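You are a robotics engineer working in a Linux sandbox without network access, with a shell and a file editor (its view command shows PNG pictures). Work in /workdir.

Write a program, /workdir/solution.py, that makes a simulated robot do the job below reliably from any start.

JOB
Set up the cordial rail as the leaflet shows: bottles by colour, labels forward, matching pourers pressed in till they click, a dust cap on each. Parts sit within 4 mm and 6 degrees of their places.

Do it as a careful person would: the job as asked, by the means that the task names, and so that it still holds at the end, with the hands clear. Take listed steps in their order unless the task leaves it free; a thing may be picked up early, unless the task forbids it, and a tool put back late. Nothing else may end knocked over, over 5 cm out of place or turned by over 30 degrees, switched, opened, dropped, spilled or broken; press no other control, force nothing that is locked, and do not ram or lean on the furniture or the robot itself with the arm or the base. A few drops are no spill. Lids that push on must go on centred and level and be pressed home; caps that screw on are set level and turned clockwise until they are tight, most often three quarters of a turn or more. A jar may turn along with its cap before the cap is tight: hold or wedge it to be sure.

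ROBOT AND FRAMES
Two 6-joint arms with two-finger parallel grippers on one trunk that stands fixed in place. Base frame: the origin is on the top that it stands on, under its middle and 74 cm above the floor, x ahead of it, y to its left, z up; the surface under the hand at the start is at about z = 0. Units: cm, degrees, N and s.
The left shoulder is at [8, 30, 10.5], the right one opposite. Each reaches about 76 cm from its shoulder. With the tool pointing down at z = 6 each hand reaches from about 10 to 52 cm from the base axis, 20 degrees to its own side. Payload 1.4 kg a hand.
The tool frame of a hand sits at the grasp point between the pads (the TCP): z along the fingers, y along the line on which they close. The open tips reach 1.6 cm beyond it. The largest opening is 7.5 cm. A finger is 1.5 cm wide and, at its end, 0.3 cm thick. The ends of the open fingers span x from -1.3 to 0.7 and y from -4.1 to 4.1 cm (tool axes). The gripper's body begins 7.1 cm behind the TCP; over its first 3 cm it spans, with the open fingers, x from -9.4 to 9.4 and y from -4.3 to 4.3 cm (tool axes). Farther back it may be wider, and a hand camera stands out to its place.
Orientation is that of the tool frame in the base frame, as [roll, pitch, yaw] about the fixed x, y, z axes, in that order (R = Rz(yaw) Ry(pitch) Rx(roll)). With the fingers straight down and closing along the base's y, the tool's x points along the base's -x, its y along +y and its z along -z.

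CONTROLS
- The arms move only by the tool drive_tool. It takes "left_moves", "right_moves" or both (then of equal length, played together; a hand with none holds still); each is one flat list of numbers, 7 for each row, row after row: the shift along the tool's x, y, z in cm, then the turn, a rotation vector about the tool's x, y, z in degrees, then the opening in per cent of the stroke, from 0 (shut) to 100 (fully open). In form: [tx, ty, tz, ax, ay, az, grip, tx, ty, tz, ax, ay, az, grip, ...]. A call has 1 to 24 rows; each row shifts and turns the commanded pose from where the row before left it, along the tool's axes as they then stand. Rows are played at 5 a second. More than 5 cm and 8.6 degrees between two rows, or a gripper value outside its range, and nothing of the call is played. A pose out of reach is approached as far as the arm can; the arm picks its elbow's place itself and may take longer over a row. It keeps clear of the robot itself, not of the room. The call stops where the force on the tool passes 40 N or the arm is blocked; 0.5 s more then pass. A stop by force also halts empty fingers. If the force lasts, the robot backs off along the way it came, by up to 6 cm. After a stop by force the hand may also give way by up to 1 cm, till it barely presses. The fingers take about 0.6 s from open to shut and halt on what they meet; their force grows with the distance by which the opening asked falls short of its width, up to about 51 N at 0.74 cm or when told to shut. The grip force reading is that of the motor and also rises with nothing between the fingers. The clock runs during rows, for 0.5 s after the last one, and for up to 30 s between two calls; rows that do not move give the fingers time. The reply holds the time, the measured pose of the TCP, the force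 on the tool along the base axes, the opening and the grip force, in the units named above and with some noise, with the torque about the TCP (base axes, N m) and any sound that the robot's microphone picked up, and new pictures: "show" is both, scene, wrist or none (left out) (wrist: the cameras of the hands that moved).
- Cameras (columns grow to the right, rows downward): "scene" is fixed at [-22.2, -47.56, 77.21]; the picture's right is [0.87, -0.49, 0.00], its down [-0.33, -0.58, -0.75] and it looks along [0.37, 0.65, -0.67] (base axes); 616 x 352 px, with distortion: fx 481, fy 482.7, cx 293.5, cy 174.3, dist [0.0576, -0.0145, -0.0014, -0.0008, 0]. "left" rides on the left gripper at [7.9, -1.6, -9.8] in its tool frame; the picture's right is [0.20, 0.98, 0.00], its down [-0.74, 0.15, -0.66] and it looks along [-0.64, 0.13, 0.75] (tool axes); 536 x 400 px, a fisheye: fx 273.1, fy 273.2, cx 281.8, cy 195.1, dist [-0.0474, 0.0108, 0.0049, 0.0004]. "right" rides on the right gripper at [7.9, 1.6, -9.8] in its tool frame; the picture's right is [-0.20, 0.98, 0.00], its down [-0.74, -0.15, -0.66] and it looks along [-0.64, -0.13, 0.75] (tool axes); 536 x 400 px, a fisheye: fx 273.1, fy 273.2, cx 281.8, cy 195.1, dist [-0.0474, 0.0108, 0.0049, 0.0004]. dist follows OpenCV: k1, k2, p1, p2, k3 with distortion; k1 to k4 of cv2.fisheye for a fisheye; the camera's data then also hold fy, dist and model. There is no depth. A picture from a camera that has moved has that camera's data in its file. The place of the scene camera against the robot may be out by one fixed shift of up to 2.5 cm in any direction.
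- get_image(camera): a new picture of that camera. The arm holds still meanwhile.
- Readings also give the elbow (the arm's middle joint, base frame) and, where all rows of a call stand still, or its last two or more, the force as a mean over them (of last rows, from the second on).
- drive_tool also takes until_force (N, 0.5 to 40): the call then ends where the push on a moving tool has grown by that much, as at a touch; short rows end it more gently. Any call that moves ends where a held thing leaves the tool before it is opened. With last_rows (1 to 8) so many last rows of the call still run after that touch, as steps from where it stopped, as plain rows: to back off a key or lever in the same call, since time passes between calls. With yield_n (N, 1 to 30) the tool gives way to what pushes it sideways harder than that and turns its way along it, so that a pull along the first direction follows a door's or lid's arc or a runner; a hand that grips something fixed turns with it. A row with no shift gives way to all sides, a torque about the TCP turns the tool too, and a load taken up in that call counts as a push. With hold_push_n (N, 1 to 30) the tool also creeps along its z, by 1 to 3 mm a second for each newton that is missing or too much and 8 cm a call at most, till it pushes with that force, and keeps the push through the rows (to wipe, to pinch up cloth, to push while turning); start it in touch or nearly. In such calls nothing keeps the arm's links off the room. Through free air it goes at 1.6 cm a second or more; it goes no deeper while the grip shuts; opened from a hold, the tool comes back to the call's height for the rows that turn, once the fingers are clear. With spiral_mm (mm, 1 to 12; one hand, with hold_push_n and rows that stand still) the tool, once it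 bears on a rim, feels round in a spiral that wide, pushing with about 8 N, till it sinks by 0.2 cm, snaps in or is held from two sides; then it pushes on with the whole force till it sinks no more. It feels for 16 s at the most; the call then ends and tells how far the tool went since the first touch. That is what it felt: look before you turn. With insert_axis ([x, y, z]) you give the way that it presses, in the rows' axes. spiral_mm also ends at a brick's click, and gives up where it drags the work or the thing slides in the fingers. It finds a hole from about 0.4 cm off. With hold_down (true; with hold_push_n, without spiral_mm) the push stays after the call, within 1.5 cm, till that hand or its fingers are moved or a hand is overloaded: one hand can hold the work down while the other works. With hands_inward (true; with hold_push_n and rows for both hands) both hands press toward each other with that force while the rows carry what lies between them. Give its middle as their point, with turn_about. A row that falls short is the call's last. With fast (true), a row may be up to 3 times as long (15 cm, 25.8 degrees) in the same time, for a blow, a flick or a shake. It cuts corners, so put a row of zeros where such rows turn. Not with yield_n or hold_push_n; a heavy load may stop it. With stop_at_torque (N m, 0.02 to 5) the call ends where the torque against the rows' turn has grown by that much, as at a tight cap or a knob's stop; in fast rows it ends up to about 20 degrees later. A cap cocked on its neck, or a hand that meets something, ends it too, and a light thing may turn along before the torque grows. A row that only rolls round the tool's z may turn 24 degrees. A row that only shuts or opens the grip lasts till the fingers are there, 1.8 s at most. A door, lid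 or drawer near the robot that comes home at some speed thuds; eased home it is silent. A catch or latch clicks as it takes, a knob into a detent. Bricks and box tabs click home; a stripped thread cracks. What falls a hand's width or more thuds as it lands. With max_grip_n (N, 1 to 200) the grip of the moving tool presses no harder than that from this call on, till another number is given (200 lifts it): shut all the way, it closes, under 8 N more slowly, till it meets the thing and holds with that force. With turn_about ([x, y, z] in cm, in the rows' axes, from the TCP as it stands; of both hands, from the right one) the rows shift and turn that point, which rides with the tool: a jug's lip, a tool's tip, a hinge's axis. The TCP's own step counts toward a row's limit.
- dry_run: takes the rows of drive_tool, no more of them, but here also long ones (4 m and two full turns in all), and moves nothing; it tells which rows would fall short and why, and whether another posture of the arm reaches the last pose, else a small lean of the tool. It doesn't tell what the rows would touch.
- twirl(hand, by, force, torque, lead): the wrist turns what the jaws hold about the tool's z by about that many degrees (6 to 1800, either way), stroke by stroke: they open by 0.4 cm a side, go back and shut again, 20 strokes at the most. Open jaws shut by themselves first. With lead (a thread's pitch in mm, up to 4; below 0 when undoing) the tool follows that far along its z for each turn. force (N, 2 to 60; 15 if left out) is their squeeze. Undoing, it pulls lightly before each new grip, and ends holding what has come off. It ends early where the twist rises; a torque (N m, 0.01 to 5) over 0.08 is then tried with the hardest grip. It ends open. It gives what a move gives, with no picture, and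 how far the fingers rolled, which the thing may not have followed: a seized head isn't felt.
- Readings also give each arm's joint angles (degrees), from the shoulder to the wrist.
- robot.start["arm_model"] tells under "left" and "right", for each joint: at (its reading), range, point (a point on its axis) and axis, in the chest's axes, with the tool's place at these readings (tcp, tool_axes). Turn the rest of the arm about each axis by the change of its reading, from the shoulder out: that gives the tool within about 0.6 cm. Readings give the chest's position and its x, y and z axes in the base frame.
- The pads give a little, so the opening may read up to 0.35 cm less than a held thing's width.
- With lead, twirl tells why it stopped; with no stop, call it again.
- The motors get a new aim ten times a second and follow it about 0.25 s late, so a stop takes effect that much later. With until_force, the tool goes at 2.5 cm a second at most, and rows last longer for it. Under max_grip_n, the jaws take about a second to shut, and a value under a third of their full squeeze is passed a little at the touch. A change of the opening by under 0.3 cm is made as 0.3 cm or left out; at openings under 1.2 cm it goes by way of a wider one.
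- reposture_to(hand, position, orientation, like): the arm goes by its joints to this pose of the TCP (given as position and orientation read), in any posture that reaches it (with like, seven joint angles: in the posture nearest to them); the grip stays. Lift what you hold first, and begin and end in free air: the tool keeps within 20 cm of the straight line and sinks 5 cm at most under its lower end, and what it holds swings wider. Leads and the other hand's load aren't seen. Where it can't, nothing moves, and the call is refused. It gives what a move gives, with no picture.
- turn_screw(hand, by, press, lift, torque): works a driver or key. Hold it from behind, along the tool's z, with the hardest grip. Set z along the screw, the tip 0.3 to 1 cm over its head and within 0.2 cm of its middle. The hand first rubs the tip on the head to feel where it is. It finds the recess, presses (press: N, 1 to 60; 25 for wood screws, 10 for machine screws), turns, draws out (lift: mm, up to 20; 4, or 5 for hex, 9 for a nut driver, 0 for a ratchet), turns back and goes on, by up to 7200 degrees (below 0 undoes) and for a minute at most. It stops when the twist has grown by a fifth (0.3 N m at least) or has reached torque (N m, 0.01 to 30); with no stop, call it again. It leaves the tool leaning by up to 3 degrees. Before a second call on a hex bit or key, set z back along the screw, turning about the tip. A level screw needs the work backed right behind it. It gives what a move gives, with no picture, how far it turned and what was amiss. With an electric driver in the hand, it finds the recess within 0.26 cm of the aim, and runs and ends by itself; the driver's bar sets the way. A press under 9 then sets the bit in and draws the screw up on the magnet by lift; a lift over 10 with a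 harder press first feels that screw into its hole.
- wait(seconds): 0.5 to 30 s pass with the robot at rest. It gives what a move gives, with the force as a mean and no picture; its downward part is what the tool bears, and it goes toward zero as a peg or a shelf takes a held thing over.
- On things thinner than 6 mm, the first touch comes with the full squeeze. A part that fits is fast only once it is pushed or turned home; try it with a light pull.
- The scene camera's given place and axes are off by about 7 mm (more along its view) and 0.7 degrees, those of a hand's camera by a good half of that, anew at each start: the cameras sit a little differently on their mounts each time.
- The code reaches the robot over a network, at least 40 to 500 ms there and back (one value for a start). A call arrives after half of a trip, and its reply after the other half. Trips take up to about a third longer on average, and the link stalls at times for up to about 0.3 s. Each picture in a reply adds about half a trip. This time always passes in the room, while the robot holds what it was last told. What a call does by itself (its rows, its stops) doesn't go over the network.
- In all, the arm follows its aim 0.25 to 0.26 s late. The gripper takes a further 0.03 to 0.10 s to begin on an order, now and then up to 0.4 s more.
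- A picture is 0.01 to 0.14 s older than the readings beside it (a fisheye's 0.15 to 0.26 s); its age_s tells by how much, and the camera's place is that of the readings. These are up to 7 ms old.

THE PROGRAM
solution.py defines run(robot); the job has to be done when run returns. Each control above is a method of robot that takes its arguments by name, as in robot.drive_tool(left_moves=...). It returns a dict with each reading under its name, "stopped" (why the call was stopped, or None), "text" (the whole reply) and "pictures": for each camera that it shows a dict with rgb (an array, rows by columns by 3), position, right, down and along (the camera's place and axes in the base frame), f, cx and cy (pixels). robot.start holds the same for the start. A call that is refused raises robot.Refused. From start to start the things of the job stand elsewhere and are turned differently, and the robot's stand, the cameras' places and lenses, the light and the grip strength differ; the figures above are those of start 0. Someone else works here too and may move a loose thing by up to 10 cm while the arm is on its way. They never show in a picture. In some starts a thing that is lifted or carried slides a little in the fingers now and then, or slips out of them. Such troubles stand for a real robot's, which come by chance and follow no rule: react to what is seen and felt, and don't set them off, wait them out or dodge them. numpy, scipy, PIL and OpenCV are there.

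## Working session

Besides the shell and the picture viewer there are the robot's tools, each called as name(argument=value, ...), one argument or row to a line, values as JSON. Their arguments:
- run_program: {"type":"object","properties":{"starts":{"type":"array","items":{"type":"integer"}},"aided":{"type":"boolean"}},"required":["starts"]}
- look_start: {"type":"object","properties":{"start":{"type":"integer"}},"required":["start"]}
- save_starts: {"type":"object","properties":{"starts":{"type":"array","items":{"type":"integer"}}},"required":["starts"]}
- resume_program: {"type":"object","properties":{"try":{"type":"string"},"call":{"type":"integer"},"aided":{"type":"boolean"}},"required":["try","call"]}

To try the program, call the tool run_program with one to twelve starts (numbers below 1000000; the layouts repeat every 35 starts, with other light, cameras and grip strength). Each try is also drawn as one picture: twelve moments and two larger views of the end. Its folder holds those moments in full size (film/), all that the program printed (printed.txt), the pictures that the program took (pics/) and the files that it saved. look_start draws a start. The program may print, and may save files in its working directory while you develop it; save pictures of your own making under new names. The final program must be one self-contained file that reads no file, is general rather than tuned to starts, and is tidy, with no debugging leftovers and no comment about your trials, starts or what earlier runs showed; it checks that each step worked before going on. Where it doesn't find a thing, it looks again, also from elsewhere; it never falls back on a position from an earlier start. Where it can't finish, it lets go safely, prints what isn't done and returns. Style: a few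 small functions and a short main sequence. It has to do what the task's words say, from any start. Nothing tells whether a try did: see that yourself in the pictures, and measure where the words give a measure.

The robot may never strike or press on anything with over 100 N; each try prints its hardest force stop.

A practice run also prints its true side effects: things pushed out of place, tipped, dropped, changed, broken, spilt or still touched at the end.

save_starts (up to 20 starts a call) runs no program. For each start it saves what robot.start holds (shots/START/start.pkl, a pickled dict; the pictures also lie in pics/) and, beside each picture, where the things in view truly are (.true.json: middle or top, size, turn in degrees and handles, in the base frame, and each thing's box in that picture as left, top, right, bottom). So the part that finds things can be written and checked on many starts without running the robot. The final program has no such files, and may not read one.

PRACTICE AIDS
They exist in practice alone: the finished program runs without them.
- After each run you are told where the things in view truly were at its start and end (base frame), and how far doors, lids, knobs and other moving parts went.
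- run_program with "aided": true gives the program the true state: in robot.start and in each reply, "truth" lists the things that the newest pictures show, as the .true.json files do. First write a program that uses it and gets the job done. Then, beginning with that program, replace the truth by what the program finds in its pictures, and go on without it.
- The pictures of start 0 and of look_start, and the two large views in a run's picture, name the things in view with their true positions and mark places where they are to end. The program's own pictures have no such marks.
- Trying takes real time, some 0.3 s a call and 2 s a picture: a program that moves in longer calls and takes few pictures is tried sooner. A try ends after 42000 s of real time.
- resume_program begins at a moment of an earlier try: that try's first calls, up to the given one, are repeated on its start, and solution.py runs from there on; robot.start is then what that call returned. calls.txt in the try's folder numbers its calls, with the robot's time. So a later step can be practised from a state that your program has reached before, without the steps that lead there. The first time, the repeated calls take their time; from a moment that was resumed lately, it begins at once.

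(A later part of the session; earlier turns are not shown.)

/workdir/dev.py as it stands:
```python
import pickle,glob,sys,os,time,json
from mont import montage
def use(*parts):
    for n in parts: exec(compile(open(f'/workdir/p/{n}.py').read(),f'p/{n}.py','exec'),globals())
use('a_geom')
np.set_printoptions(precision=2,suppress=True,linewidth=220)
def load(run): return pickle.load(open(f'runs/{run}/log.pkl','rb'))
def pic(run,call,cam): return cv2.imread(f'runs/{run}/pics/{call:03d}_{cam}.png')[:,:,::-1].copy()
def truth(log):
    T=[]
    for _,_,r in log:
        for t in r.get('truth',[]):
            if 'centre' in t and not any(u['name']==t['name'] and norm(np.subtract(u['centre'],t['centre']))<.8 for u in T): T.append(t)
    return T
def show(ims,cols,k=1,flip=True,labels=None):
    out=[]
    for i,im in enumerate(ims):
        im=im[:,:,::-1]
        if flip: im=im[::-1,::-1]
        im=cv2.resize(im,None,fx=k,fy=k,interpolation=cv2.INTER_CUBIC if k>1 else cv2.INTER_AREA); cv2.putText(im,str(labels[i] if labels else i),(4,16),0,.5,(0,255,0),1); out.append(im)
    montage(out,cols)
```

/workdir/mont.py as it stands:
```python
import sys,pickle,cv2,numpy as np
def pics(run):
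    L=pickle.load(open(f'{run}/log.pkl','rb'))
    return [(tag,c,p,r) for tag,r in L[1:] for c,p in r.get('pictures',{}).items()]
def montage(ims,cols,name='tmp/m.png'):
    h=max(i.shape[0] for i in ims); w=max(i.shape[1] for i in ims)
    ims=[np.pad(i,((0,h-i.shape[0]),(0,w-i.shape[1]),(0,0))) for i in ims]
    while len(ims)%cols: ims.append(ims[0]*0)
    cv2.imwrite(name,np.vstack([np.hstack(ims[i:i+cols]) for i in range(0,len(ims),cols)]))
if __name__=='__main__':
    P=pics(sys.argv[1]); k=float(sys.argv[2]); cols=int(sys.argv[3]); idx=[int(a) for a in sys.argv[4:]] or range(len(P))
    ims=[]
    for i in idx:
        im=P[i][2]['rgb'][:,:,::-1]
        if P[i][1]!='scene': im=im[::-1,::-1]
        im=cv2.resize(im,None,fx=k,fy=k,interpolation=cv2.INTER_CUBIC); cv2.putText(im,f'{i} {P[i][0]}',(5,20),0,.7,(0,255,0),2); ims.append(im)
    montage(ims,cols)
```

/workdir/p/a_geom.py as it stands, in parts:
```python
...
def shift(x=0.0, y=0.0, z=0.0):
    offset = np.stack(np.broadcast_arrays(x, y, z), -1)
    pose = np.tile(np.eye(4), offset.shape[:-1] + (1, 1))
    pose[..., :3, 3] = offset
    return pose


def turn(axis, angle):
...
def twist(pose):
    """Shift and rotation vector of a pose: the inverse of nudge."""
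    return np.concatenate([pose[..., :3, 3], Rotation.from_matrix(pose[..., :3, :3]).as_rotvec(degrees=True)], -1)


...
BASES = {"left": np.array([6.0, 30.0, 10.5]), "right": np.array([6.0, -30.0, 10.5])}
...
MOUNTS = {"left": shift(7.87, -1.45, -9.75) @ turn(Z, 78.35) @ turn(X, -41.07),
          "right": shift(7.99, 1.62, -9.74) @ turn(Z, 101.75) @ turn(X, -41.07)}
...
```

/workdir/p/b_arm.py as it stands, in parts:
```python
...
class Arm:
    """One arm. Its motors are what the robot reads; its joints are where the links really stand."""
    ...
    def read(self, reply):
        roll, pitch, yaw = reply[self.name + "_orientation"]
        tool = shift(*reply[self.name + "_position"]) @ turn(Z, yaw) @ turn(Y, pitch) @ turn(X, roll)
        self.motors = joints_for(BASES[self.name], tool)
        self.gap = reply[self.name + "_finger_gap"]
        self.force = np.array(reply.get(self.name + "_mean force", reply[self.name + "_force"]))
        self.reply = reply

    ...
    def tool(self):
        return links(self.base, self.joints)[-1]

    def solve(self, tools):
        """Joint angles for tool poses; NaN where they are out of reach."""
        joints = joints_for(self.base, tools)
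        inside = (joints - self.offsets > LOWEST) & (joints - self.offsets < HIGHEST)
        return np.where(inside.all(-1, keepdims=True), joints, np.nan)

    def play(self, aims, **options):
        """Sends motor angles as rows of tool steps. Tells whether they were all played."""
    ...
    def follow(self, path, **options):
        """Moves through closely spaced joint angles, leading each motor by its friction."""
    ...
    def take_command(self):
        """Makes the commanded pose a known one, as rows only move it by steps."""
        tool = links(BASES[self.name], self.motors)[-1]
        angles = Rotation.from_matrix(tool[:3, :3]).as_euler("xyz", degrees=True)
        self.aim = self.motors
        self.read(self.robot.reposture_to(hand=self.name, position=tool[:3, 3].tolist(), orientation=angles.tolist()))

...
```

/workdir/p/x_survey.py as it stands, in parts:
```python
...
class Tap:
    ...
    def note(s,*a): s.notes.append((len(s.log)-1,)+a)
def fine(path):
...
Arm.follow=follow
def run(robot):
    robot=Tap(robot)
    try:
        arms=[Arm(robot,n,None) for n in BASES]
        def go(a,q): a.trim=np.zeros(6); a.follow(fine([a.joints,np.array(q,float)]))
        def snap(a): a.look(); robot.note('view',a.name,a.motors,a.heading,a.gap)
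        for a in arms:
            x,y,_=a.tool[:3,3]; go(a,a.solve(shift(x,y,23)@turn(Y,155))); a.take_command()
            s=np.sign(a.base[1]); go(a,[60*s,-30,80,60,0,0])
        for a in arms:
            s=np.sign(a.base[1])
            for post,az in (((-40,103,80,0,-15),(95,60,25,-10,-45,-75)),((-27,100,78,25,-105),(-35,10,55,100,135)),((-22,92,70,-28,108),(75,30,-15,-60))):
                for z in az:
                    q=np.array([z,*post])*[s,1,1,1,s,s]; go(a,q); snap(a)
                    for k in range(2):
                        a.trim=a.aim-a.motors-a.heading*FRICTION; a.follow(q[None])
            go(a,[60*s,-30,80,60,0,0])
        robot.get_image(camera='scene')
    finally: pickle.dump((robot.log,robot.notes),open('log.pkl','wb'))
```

View /workdir/tmp/m.png

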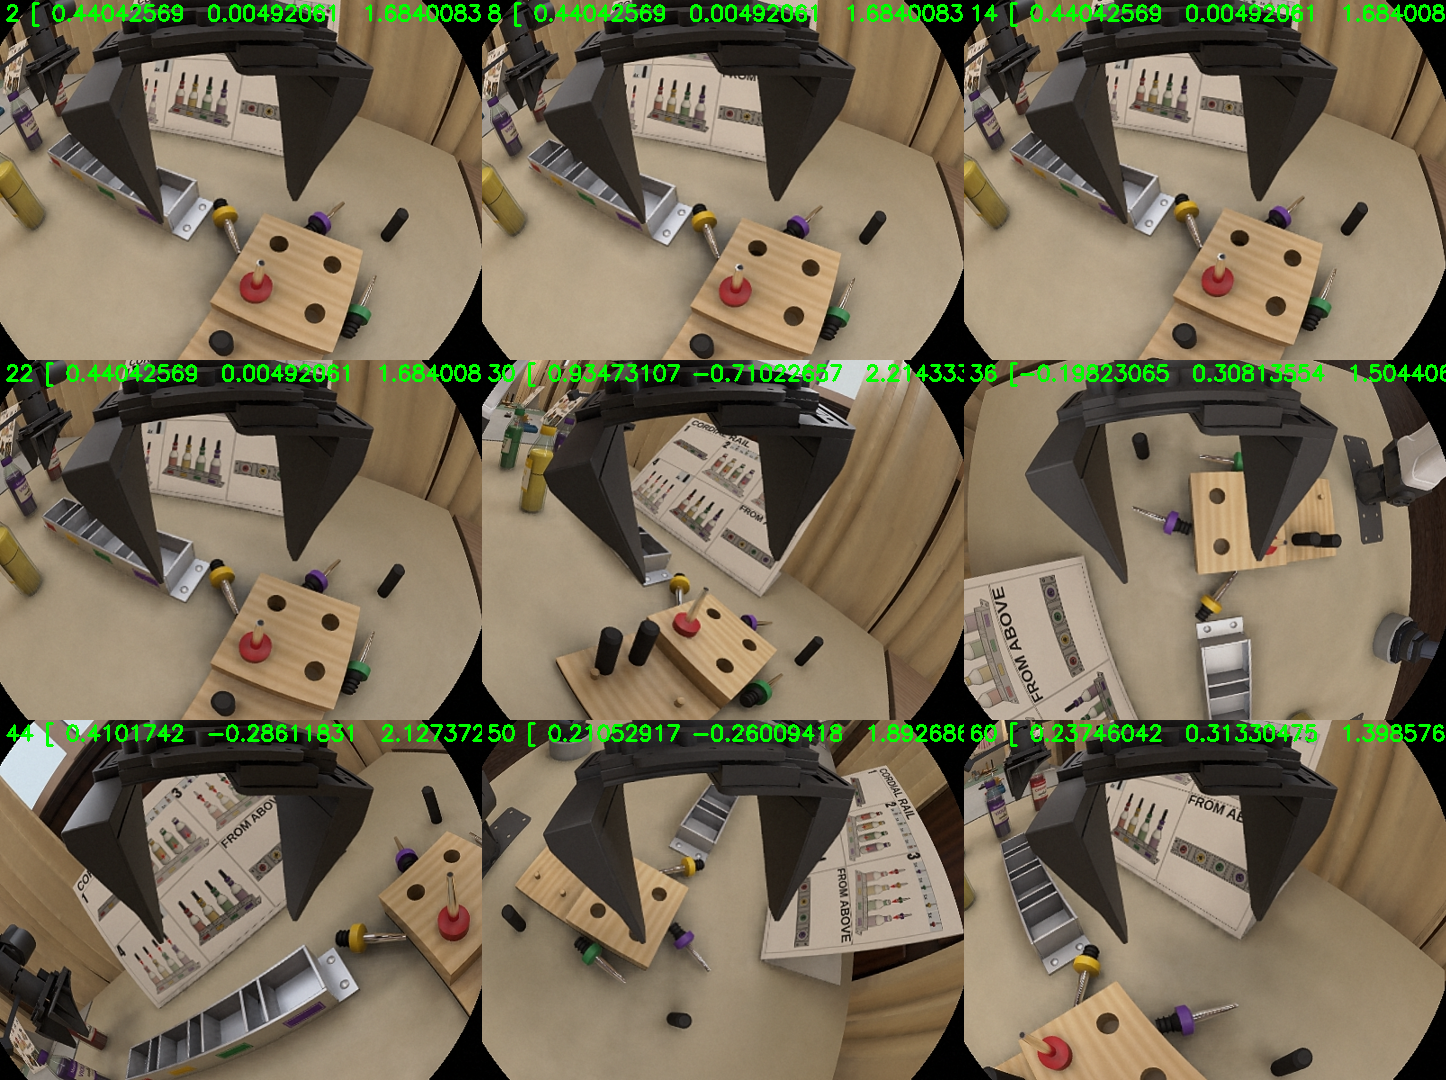

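```bash
cd /workdir && ls runs/008_start5/pics | grep png | head -12 | tr '\n' ' '; head -14 runs/008_start5/calls.txt; cat > tmp/a.py <<'E'
exec(open('dev.py').read())
log,notes=load('008_start5'); print([(i,l[0]) for i,l in enumerate(log[:14])])
M=[n for n in notes if n[1]=='move' and n[2]=='left'][2:-1]
for m in M[:30]: print(m[0],m[8],'dgoal',m[4]-m[3],'aim-goal',m[5]-m[4],'q-goal',m[6]-m[4], 'lead',m[5]-m[6])
for s in range(35):
    S=pickle.load(open(f'shots/{s}/start.pkl','rb'))
    if abs(S['left_joint angles'][0])+abs(S['right_joint angles'][0])>4: print(s,S['left_position'],S['left_orientation'],S['right_position'],S['right_orientation'],S['right_joint angles'])
E
OMP_NUM_THREADS=1 python3 tmp/a.py
```

```text
000_left.png 000_right.png 000_scene.png 010_left.png 015_left.png 020_left.png 024_left.png 029_left.png 034_left.png 039_left.png 043_left.png 048_left.png 1 1.8 s drive_tool
2 2.7 s reposture_to
3 5.6 s drive_tool
4 7.2 s drive_tool
5 8.1 s reposture_to
6 11.0 s drive_tool
7 13.7 s drive_tool
8 13.8 s get_image
9 15.0 s drive_tool
10 16.1 s drive_tool
11 17.9 s drive_tool
12 18.1 s get_image
13 19.2 s drive_tool
14 20.3 s drive_tool
[(0, 'start'), (1, 'drive_tool'), (2, 'reposture_to'), (3, 'drive_tool'), (4, 'drive_tool'), (5, 'reposture_to'), (6, 'drive_tool'), (7, 'drive_tool'), (8, 'get_image'), (9, 'drive_tool'), (10, 'drive_tool'), (11, 'drive_tool'), (12, 'get_image'), (13, 'drive_tool')]
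7 7 dgoal [ 35.29  -8.86  22.55  19.88   0.26 -15.33] aim-goal [ 0.35 -0.85  1.    1.1   0.76 -0.85] q-goal [ 0.28 -0.71  0.46  0.27  0.82 -0.06] lead [ 0.07 -0.14  0.54  0.83 -0.06 -0.79]
9 1 dgoal [-0.28  0.71 -0.46 -0.27 -0.82  0.06] aim-goal [-0.63  1.56 -1.46 -1.37 -1.66 -0.85] q-goal [-0.08  1.11 -0.26 -0.5  -0.59 -0.27] lead [-0.55  0.45 -1.2  -0.87 -1.07 -0.58]
10 1 dgoal [ 0.08 -1.11  0.26  0.5   0.59  0.27] aim-goal [-0.63 -1.25  0.8   1.33  0.53  1.12] q-goal [-0.42 -0.92  0.03  0.53  0.01  0.63] lead [-0.22 -0.33  0.76  0.8   0.52  0.49]
11 5 dgoal [-34.58   0.92  -0.03  -0.53  -0.01  -0.63] aim-goal [-0.35  0.85  1.03 -1.1   0.81 -0.85] q-goal [-0.21  0.51  0.43 -0.11  0.66 -0.45] lead [-0.14  0.34  0.6  -0.99  0.15 -0.4 ]
13 1 dgoal [ 0.21 -0.51 -0.43  0.11 -0.66  0.45] aim-goal [ 0.56 -1.36 -1.4   1.21 -1.45  1.3 ] q-goal [ 0.83 -0.99 -0.14  0.01 -0.37  1.08] lead [-0.28 -0.36 -1.26  1.2  -1.08  0.22]
14 1 dgoal [-0.83  0.99  0.14 -0.01  0.37 -1.08] aim-goal [-0.98  1.34  0.74  1.21  0.52 -1.48] q-goal [-0.31  1.26  0.09  0.32  0.34 -0.34] lead [-0.67  0.08  0.65  0.89  0.18 -1.14]
15 5 dgoal [-34.69  -1.26  -0.09  -0.32  -0.34   0.34] aim-goal [-0.35 -0.85  1.09 -1.03 -0.73  0.78] q-goal [ 0.67 -0.45  0.51 -0.01  0.19  0.78] lead [-1.02 -0.4   0.59 -1.03 -0.92 -0.  ]
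17 1 dgoal [-0.67  0.45 -0.51  0.01 -0.19 -0.78] aim-goal [-1.02  1.3  -1.41 -1.03 -0.92 -1.7 ] q-goal [-1.17  0.88 -0.57  0.02 -0.75 -1.16] lead [ 0.15  0.43 -0.84 -1.05 -0.18 -0.55]
18 1 dgoal [ 1.17 -0.88  0.57 -0.02  0.75  1.16] aim-goal [ 0.85 -1.27  1.16 -1.03  1.42  1.15] q-goal [-0.19 -1.04  0.36 -0.2   0.21 -0.07] lead [ 1.04 -0.24  0.79 -0.83  1.22  1.23]
19 5 dgoal [-34.81   1.04  -0.36   0.2   -0.21   0.07] aim-goal [-0.35  0.85 -0.93  1.02 -0.72  0.78] q-goal [-0.26  0.31  0.14 -0.   -0.41  1.04] lead [-0.09  0.54 -1.07  1.02 -0.3  -0.26]
21 1 dgoal [ 0.26 -0.31 -0.14  0.    0.41 -1.04] aim-goal [ 0.61 -1.16 -1.07  1.02  1.3  -1.96] q-goal [ 0.58 -0.48 -0.19  0.25  1.02 -0.81] lead [ 0.03 -0.68 -0.88  0.77  0.27 -1.15]
22 1 dgoal [-0.58  0.48  0.19 -0.25 -1.02  0.81] aim-goal [-0.67  1.02  1.12 -1.43 -1.33  0.55] q-goal [-0.49  0.64  0.36 -0.37 -0.77 -0.23] lead [-0.18  0.38  0.76 -1.06 -0.55  0.79]
23 5 dgoal [-34.51  -0.64  -0.36   0.37   0.77   0.23] aim-goal [-0.35 -0.85 -0.93  1.03  0.8   0.76] q-goal [-0.27 -0.55 -0.09  0.3   0.48  0.8 ] lead [-0.08 -0.3  -0.84  0.73  0.32 -0.05]
25 1 dgoal [ 0.27  0.55  0.09 -0.3  -0.48 -0.8 ] aim-goal [ 0.62  1.4  -0.93 -1.47 -1.28 -1.75] q-goal [-0.25  0.95 -0.23 -0.41 -0.94 -1.54] lead [ 0.88  0.45 -0.7  -1.05 -0.34 -0.21]
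26 1 dgoal [ 0.25 -0.95  0.23  0.41  0.94  1.54] aim-goal [ 0.88 -1.25  1.3   1.15  1.26  1.49] q-goal [ 0.53 -1.04  0.33  0.39  0.67  0.63] lead [ 0.35 -0.22  0.98  0.75  0.59  0.86]
27 4 dgoal [-30.53   1.04  -0.33  -0.39  -0.67  -0.63] aim-goal [-0.35  0.85 -1.   -1.1  -0.8  -0.85] q-goal [ 0.79  0.36 -0.06 -0.08  0.24  0.19] lead [-1.14  0.49 -0.94 -1.02 -1.04 -1.04]
29 1 dgoal [-0.79 -0.36  0.06  0.08 -0.24 -0.19] aim-goal [-1.14 -1.21 -1.   -1.1  -1.04 -1.04] q-goal [-0.75 -0.95 -0.13 -0.12 -0.5  -0.5 ] lead [-0.4  -0.27 -0.87 -0.98 -0.54 -0.53]
30 1 dgoal [0.75 0.95 0.13 0.12 0.5  0.5 ] aim-goal [0.3  1.43 1.13 1.22 1.06 1.17] q-goal [-0.05  1.04  0.48  0.38  0.39  0.34] lead [0.35 0.39 0.65 0.84 0.67 0.82]
31 15 dgoal [ 40.05  11.53  -3.49  -2.35  24.83 -90.36] aim-goal [ 0.35  0.85 -1.   -1.1   0.8  -0.85] q-goal [-0.04  0.48 -0.06 -0.16 -0.19  0.48] lead [ 0.39  0.37 -0.94 -0.94  0.99 -1.33]
33 1 dgoal [ 0.04 -0.48  0.06  0.16  0.19 -0.48] aim-goal [ 0.35 -1.33 -1.    1.26  0.99 -1.33] q-goal [ 0.21 -0.61 -0.42  0.93  0.2  -0.54] lead [ 0.14 -0.71 -0.58  0.33  0.79 -0.79]
34 1 dgoal [-0.21  0.61  0.42 -0.93 -0.2   0.54] aim-goal [-0.56  0.99  1.42 -1.87 -0.81  0.91] q-goal [ 0.05  0.76  0.5  -0.48  0.13  0.88] lead [-0.61  0.23  0.92 -1.39 -0.94  0.02]
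35 6 dgoal [44.95 -0.76 -0.5   0.48 -0.13 -0.88] aim-goal [ 0.35 -0.85 -1.    1.1  -0.78 -0.85] q-goal [ 0.22  0.18 -0.33  0.43 -0.84 -0.12] lead [ 0.13 -1.03 -0.67  0.67  0.07 -0.73]
37 1 dgoal [-0.22 -0.18  0.33 -0.43  0.84  0.12] aim-goal [-0.57 -1.03  1.33 -1.53  1.67  0.97] q-goal [-0.18 -0.2   0.21 -0.45  0.74  0.29] lead [-0.39 -0.83  1.12 -1.08  0.93  0.68]
38 1 dgoal [ 0.18  0.2  -0.21  0.45 -0.74 -0.29] aim-goal [ 0.31  0.87 -0.88  1.12 -0.67 -1.02] q-goal [ 0.15  0.46  0.09  0.24  0.   -0.31] lead [ 0.16  0.42 -0.97  0.88 -0.68 -0.71]
39 6 dgoal [44.85 -0.46 -0.09 -0.24 -0.    0.31] aim-goal [ 0.35 -0.85 -0.91 -1.1  -0.8   0.85] q-goal [-0.09 -0.28 -0.23 -0.14 -1.07  0.38] lead [ 0.44 -0.57 -0.68 -0.96  0.28  0.47]
41 1 dgoal [ 0.09  0.28  0.23  0.14  1.07 -0.38] aim-goal [ 0.35  1.13  1.32  1.24  1.88 -1.23] q-goal [ 0.05  0.9   0.47  0.55  1.02 -0.43] lead [ 0.3   0.23  0.85  0.69  0.86 -0.8 ]
42 1 dgoal [-0.05 -0.9  -0.47 -0.55 -1.02  0.43] aim-goal [ 0.35 -1.47 -1.15 -1.51 -0.74  0.9 ] q-goal [-0.17 -0.98 -0.1  -0.62 -0.24  0.  ] lead [ 0.52 -0.49 -1.05 -0.89 -0.5   0.9 ]
43 6 dgoal [45.17  0.98  0.1   0.62  0.24 -0.  ] aim-goal [ 0.35  0.85 -1.1   1.1   0.8   0.85] q-goal [-0.54 -0.   -0.2   0.31 -0.26  0.14] lead [ 0.89  0.85 -0.9   0.79  1.06  0.72]
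45 1 dgoal [ 0.54  0.    0.2  -0.31  0.26 -0.14] aim-goal [ 0.89  0.85  1.1  -1.41  1.06 -0.98] q-goal [-0.04 -0.01  0.43 -0.37 -0.04 -0.57] lead [ 0.93  0.86  0.66 -1.04  1.1  -0.41]
46 1 dgoal [ 0.04  0.01 -0.43  0.37  0.04  0.57] aim-goal [ 0.89  0.85 -1.34  1.16  1.06  1.29] q-goal [ 0.08  0.16 -0.13  0.33 -0.05  0.09] lead [ 0.82  0.69 -1.2   0.83  1.1   1.2 ]
6 [29.87, 24.36, 12.72] [-179.4, -0.3, 179.9] [39.74, -29.39, 12.45] [179.3, -0.7, 179.8] [0.6, 25.3, 0.0, 73.8, 81.6, 89.3, 0.8]
10 [39.81, 29.41, 12.34] [-179.4, -0.2, -179.7] [15.87, -53.88, 12.71] [179.8, -0.7, 179.4] [-58.9, 1.9, 0.0, 102.3, 76.3, 90.5, -58.3]
17 [39.78, 29.41, 11.71] [-179.4, 0.0, -179.7] [25.96, -47.47, 12.44] [-180.0, -0.8, 179.4] [-35.5, 6.7, 0.0, 97.7, 76.3, 90.4, -34.9]
20 [29.86, 24.36, 12.66] [-179.4, -0.3, -180.0] [39.75, -29.44, 12.49] [179.3, -0.7, -179.1] [0.6, 25.4, 0.0, 73.6, 81.7, 89.3, -0.3]
22 [38.77, 22.1, 12.97] [-179.4, -0.4, 179.8] [39.76, -29.39, 12.38] [179.2, -0.7, 179.7] [0.6, 25.4, 0.0, 73.9, 81.5, 89.2, 0.9]
23 [39.8, 29.44, 11.74] [-179.3, -0.1, -179.6] [15.83, -53.92, 12.49] [179.8, -0.9, 179.5] [-58.9, 2.0, 0.0, 102.7, 75.9, 90.6, -58.4]
25 [39.73, 29.49, 11.77] [-179.4, -0.2, -179.8] [18.65, -52.73, 12.48] [179.7, -0.9, 179.5] [-52.9, 3.4, 0.0, 101.4, 76.0, 90.5, -52.4]
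28 [38.82, 22.13, 12.82] [-179.7, -0.4, 179.7] [39.74, -29.41, 12.48] [179.4, -0.7, 179.7] [0.6, 25.3, 0.0, 73.6, 81.7, 89.3, 0.8]
```

```bash
cd /workdir && python3 - <<'E'
s=open('p/x_survey.py').read()
i=s.index('def run(robot):')
open('p/x_tap.py','w').write(s[:i]); open('p/x_survey.py','w').write(s[i:])
d=open('dev.py').read()
d=d.replace("def pic(run,call,cam): return cv2.imread(f'runs/{run}/pics/{call:03d}_{cam}.png')[:,:,::-1].copy()",
"""_P={}
def pic(run,call,cam):
    if (run,cam) not in _P:
        fs=sorted(glob.glob(f'runs/{run}/pics/*_{cam}.png'),key=lambda f:int(os.path.basename(f).split('_')[0]))
        _P[run,cam]=dict(zip([i for i,l in enumerate(load(run)[0]) if cam in l[2].get('pictures',{})],fs))
    return cv2.imread(_P[run,cam][call])[:,:,::-1].copy()""")
open('dev.py','w').write(d)
E
cat > p/x_fric.py <<'E'
def run(robot):
    robot=Tap(robot)
    try:
        a=Arm(robot,'right',None)
        def go(a,q): a.trim=np.zeros(6); a.follow(fine([a.joints,np.array(q,float)]))
        x,y,_=a.tool[:3,3]; go(a,a.solve(shift(x,y,23)@turn(Y,145))); a.take_command()
        q=a.solve(shift(36,-10,24)@turn(Z,30)@turn(Y,140)); go(a,q)
        def P(tag,aims): a.play(np.array(aims)); robot.note(tag,a.aim-q,a.motors-q)
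        one=np.array([1,1,-1,1,1,1.])
        P('pre',[q-2*one]*2)
        for d in list(np.arange(-1.85,2.1,.15))+list(np.arange(1.9,-2.1,-.15)): P('stair',[q+d*one])
        for n in (2,4,8,16):
            for k in range(8):
                P('pre',[q-1.5*one,q-3*one]); P(f'lin{n}',list(np.linspace(q-3*one,q+k*.1*one,n+1)[1:])+[q+k*.1*one])
        for A,n in ((2,12),(2,22),(1.3,22)):
            for k in range(8):
                s=(-1)**k
                P('pre',[q-1.5*s*one,q-3*s*one]); P(f'dith{A}_{n}',[q+k*.1*one-s*one*np.array([.7,.8,1,1,1,1])*A*(1-i/n)*(-1)**i for i in range(n+1)]+[q+k*.1*one])
        P('pre',[q-1.5*one,q-3*one]); P('wait',list(np.linspace(q-3*one,q,5)[1:]))
        for k in range(6): P('wait',[q])
    finally: pickle.dump((robot.log,robot.notes),open('log.pkl','wb'))
E
cat p/a_geom.py p/b_arm.py p/x_tap.py p/x_fric.py > solution.py; cat > tmp/a.py <<'E'
exec(open('dev.py').read())
log,notes=load('008_start5'); show([pic('008_start5',n[0],n[2]) for n in notes if n[1]=='view'],6,.55)
E
python3 tmp/a.py
```

```text
(no output)
```

run_program(
  starts=[5,7],
  aided=true,
)

```text
start 5: the program ran to its end; ended at 312 s after 178 calls; force stops 0; side effects: none; picture: runs/009_start5/film.png
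truly, at the start (base frame, cm): cherry cordial bottle middle [79.7, 22.5, 8.3], turned -27.0 degrees; black dust cap middle [20.3, 3.9, 0.9], turned -45.0 degrees; lemon cordial bottle middle [58.3, 31.7, 8.3], turned 61.0 degrees; black dust cap middle [14.7, -3.2, 3.4], turned -91.0 degrees; mint cordial bottle middle [66.5, 51.9, 8.3], turned -138.0 degrees; black dust cap middle [22.5, 14.0, 2.6], turned 74.0 degrees; violet cordial bottle middle [61.8, 41.4, 8.3], turned -122.0 degrees; black dust cap middle [4.1, -6.8, 0.9], turned -45.0 degrees; red pourer middle [24.1, -2.3, 1.5], turned 138.0 degrees; yellow pourer middle [31.6, -5.7, 1.5], turned 84.0 degrees; green pourer middle [17.5, -11.1, 4.8], turned -135.0 degrees; purple pourer middle [30.9, -15.5, 1.5], turned 44.0 degrees; pourer holder middle [17.9, -7.2, 1.5], turned -135.0 degrees; leaflet middle [59.5, -1.5, 13.3], turned -138.0 degrees
truly, at the end (base frame, cm): cherry cordial bottle middle [79.7, 22.5, 8.3], turned -27.0 degrees; black dust cap middle [20.3, 3.9, 0.9], turned -45.0 degrees; lemon cordial bottle middle [58.3, 31.7, 8.3], turned 61.0 degrees; black dust cap middle [14.7, -3.2, 3.4], turned -91.0 degrees; mint cordial bottle middle [66.5, 51.9, 8.3], turned -138.0 degrees; black dust cap middle [22.5, 14.0, 2.6], turned 74.0 degrees; violet cordial bottle middle [61.8, 41.4, 8.3], turned -122.0 degrees; black dust cap middle [4.1, -6.8, 0.9], turned -45.0 degrees; red pourer middle [24.1, -2.3, 1.5], turned 138.0 degrees; yellow pourer middle [31.6, -5.7, 1.5], turned 84.0 degrees; green pourer middle [17.5, -11.1, 4.8], turned -135.0 degrees; purple pourer middle [30.9, -15.5, 1.5], turned 44.0 degrees; pourer holder middle [17.9, -7.2, 1.5], turned -135.0 degrees;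 leaflet middle [59.5, -1.5, 13.3], turned -138.0 degrees

start 7: the program ran to its end; ended at 338 s after 178 calls; force stops 0; side effects: none; picture: runs/009_start7/film.png
truly, at the start (base frame, cm): cherry cordial bottle middle [43.9, 35.1, 8.3], turned -96.0 degrees; black dust cap middle [25.9, -26.9, 3.4], turned -84.0 degrees; lemon cordial bottle middle [18.7, 11.9, 8.3], turned 128.0 degrees; black dust cap middle [24.7, -30.6, 3.4], turned -29.0 degrees; mint cordial bottle middle [27.3, 36.4, 8.3], turned -39.0 degrees; black dust cap middle [20.9, -27.5, 3.4], turned -84.0 degrees; violet cordial bottle middle [43.4, 26.8, 8.3], turned 125.0 degrees; black dust cap middle [8.3, -43.9, 2.6], turned -1.0 degrees; red pourer middle [30.0, -21.2, 1.5], turned 180.0 degrees; yellow pourer middle [37.0, -20.4, 1.5], turned -26.0 degrees; green pourer middle [32.2, -37.7, 1.5], turned 2.0 degrees; purple pourer middle [38.7, -36.5, 1.5], turned -122.0 degrees; pourer holder middle [29.7, -29.6, 1.5], turned -84.0 degrees; leaflet middle [54.1, -2.1, 13.3], turned -86.0 degrees
truly, at the end (base frame, cm): cherry cordial bottle middle [43.9, 35.1, 8.3], turned -96.0 degrees; black dust cap middle [25.9, -26.9, 3.4], turned -84.0 degrees; lemon cordial bottle middle [18.7, 11.9, 8.3], turned 128.0 degrees; black dust cap middle [24.7, -30.6, 3.4], turned -29.0 degrees; mint cordial bottle middle [27.3, 36.4, 8.3], turned -39.0 degrees; black dust cap middle [20.9, -27.5, 3.4], turned -84.0 degrees; violet cordial bottle middle [43.4, 26.8, 8.3], turned 125.0 degrees; black dust cap middle [8.3, -43.9, 2.6], turned -1.0 degrees; red pourer middle [30.0, -21.2, 1.5], turned 180.0 degrees; yellow pourer middle [37.0, -20.4, 1.5], turned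 -26.0 degrees; green pourer middle [32.2, -37.7, 1.5], turned 2.0 degrees; leaflet middle [54.1, -2.1, 13.3], turned -86.0 degrees; pourer holder middle [29.7, -29.6, 1.5], turned -84.0 degrees
```

View /workdir/tmp/m.png

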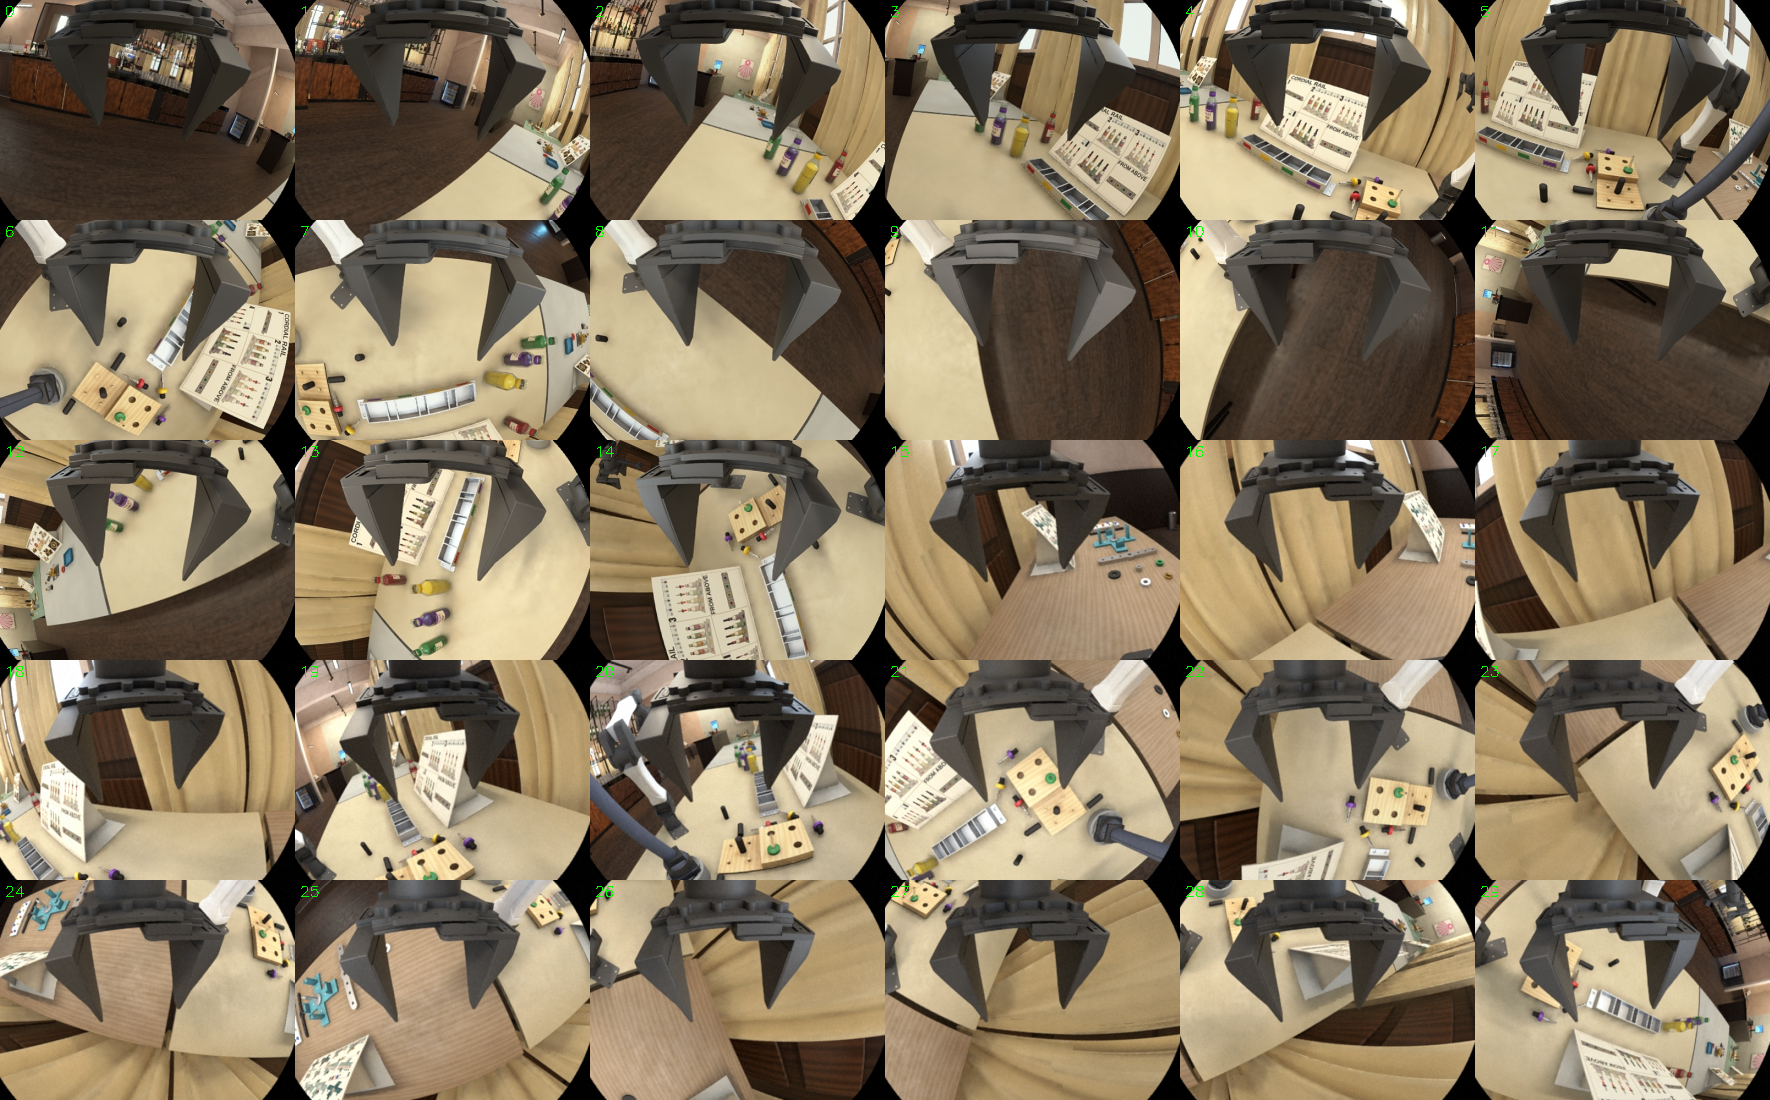

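```bash
cd /workdir && cat > tmp/a.py <<'E'
exec(open('dev.py').read())
for s in (5,7):
    log,notes=load(f'009_start{s}')
    S=np.array([n[2:] for n in notes if n[1]=='stair'])
    for j in range(6): print(s,j,' '.join(f'{10*v:.0f}' for v in S[:,0,j]-S[:,1,j]))
    for tag in dict.fromkeys(n[1] for n in notes):
        if tag[:3] in('lin','dit'):
            S=np.array([n[2:] for n in notes if n[1]==tag]); E=S[:,0]-S[:,1]; print(tag,E.mean(0),E.std(0))
    S=np.array([n[2:] for n in notes if n[1]=='wait']); print((S[:,0]-S[:,1])[[0,1,2,6]])
ims=[]
for s in range(0,35,3):
    S=pickle.load(open(f'shots/{s+2 if s<33 else s}/start.pkl','rb'))
    for h in BASES:
        c=S['pictures'][h]; r,p,y=S[h+'_orientation']; T=shift(*S[h+'_position'])@turn(Z,y)@turn(Y,p)@turn(X,r); C=np.eye(4); C[:3]=np.c_[c['right'],c['down'],c['along'],c['position']]
        if s<9: print(s+2,h,twist(inv(MOUNTS[h])@inv(T)@C),c['f'],c['cx'],c['cy'])
        if h=='right': ims.append(c['rgb'])
show(ims,4,.6)
E
python3 tmp/a.py
```

```text
5 0 -1 -0 1 0 3 3 3 3 4 4 5 6 6 5 4 4 6 5 6 5 5 6 6 5 5 6 7 6 4 3 2 2 0 0 -1 -2 -2 -2 -3 -2 -3 -4 -4 -4 -4 -5 -5 -6 -6 -6 -6 -5 -4 -4
5 1 -11 -10 -8 -7 -5 -4 -3 -1 0 1 3 4 6 6 6 8 9 10 10 8 8 9 10 10 11 7 8 6 5 4 3 2 -0 -1 -3 -4 -5 -7 -8 -9 -11 -12 -10 -12 -14 -9 -10 -12 -13 -12 -10 -12 -13 -12
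5 2 11 9 7 5 3 2 0 -1 -3 -4 -6 -7 -8 -9 -9 -11 -12 -14 -15 -13 -12 -13 -13 -13 -14 -10 -10 -9 -7 -7 -5 -4 -2 -1 0 2 3 5 7 6 7 8 7 9 11 5 6 7 10 8 7 9 10 9
5 3 -13 -11 -9 -7 -6 -4 -2 -1 1 2 4 5 6 8 7 9 10 12 13 11 10 11 12 12 11 10 8 6 5 4 3 1 -0 -2 -3 -5 -6 -8 -10 -9 -11 -12 -9 -10 -12 -9 -9 -10 -13 -11 -10 -12 -13 -12
5 4 -2 -2 0 1 4 5 3 3 3 4 5 6 6 6 4 4 6 5 6 5 5 7 7 6 2 4 5 4 2 1 -0 -1 -2 -2 -2 -0 -1 -2 -3 -2 -3 -5 -4 -5 -6 -5 -6 -7 -8 -8 -7 -8 -4 -3
5 5 -3 -2 0 1 2 4 5 5 5 5 6 7 7 7 5 6 8 7 8 5 5 6 6 7 8 7 7 6 4 3 2 0 -1 -2 -4 -4 -4 -5 -4 -2 -3 -4 -3 -4 -4 -4 -5 -6 -6 -6 -6 -6 -5 -4
lin2 [ 0.35  0.77 -1.11  1.06  0.56  0.73] [0.14 0.12 0.13 0.12 0.15 0.15]
lin4 [ 0.55  0.78 -1.08  1.    0.72  0.74] [0.11 0.18 0.23 0.19 0.2  0.08]
lin8 [ 0.5   0.47 -0.63  0.78  0.68  0.66] [0.13 0.15 0.21 0.18 0.17 0.09]
lin16 [ 0.53  0.18 -0.28  0.67  0.85  0.68] [0.07 0.28 0.4  0.28 0.16 0.11]
dith2_12 [-0.08 -1.19  1.27 -0.52  0.08  0.03] [0.16 0.61 0.47 0.68 0.24 0.26]
dith2_22 [-0.04 -1.14  1.32 -0.59  0.03 -0.02] [0.14 0.63 0.48 0.62 0.13 0.18]
dith1.3_22 [-0.11 -1.25  1.32 -0.55 -0.01 -0.03] [0.19 0.75 0.64 0.74 0.22 0.31]
[[ 0.49 -0.07  0.    1.01  0.79  0.8 ]
 [ 0.56 -0.06 -0.02  0.93  0.71  0.69]
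 [ 0.56 -0.06 -0.02  0.93  0.71  0.69]
 [ 0.56 -0.06 -0.02  0.93  0.71  0.69]]
7 0 1 2 1 2 3 5 5 4 5 6 5 5 5 4 5 4 5 4 5 6 6 4 5 5 6 6 5 3 2 1 0 -1 -1 -2 -2 -3 -1 -2 -4 -5 -5 -6 -5 -4 -5 -2 -3 -4 -6 -7 -7 -7 -5 -5
7 1 -4 -3 -1 -1 0 2 4 6 7 9 8 10 11 7 8 9 10 6 5 7 8 7 7 8 9 11 10 8 7 6 5 3 2 0 -2 -3 -5 -7 -8 -9 -10 -11 -10 -12 -9 -10 -10 -7 -9 -11 -10 -12 -10 -11
7 2 -1 -1 -3 -3 -5 -7 -9 -10 -12 -13 -10 -12 -14 -10 -11 -12 -14 -11 -10 -12 -12 -14 -12 -12 -14 -15 -15 -13 -12 -11 -10 -8 -6 -5 -4 -2 1 2 4 5 7 7 8 9 8 4 6 3 5 6 7 8 8 9
7 3 -5 -4 -3 -3 -1 1 3 4 6 7 7 9 10 8 8 9 11 10 8 10 10 12 9 9 11 12 10 7 6 6 5 3 1 -0 -1 -3 -5 -6 -8 -9 -9 -9 -9 -10 -10 -8 -8 -6 -8 -10 -7 -9 -8 -9
7 4 -3 -2 -2 -1 1 2 4 5 6 8 9 7 8 7 9 8 8 9 9 10 11 10 9 9 10 11 8 5 4 4 2 0 -0 -2 -3 -5 -4 -5 -7 -8 -9 -11 -10 -9 -8 -5 -5 -7 -8 -10 -10 -9 -7 -7
7 5 -2 -1 -0 1 3 4 5 7 8 10 10 8 8 8 9 8 6 6 7 8 9 7 6 6 7 7 8 6 5 4 3 0 0 -1 -3 -5 -5 -6 -7 -8 -7 -8 -9 -9 -8 -6 -7 -8 -9 -10 -8 -7 -8 -8
lin2 [ 0.3   0.92 -1.52  1.12  0.85  0.7 ] [0.22 0.16 0.27 0.19 0.26 0.15]
lin4 [ 0.39  0.65 -1.06  0.94  0.89  0.68] [0.14 0.14 0.15 0.1  0.19 0.1 ]
lin8 [ 0.36  0.52 -0.92  0.9   0.91  0.67] [0.16 0.16 0.19 0.11 0.18 0.13]
lin16 [ 0.38  0.34 -0.6   0.8   0.86  0.6 ] [0.17 0.27 0.35 0.15 0.2  0.16]
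dith2_12 [-0.02 -1.07  1.09 -0.56  0.15  0.03] [0.11 0.42 0.35 0.45 0.4  0.23]
dith2_22 [ 0.   -1.05  1.12 -0.56  0.16 -0.02] [0.13 0.48 0.39 0.38 0.37 0.21]
dith1.3_22 [ 0.01 -1.27  1.37 -0.57  0.17  0.  ] [0.06 0.57 0.49 0.55 0.38 0.25]
[[ 0.29 -0.32  0.27  0.7   0.84  0.94]
 [ 0.3  -0.33  0.33  0.54  0.72  0.79]
 [ 0.3  -0.33  0.33  0.54  0.72  0.79]
 [ 0.3  -0.33  0.33  0.54  0.72  0.79]]
2 left [-0.    0.01  0.01  0.05  0.11 -0.08] 273.1 281.8 195.1
2 right [-0.01  0.02 -0.04  0.02  0.13 -0.12] 273.1 281.8 195.1
5 left [ 0.02  0.   -0.02 -0.08 -0.01  0.05] 273.1 281.8 195.1
5 right [-0.01  0.01 -0.    0.01  0.03  0.02] 273.1 281.8 195.1
8 left [-0.    0.02 -0.05  0.12 -0.05 -0.07] 273.1 281.8 195.1
8 right [-0.01  0.02 -0.03  0.01 -0.07 -0.08] 273.1 281.8 195.1
```

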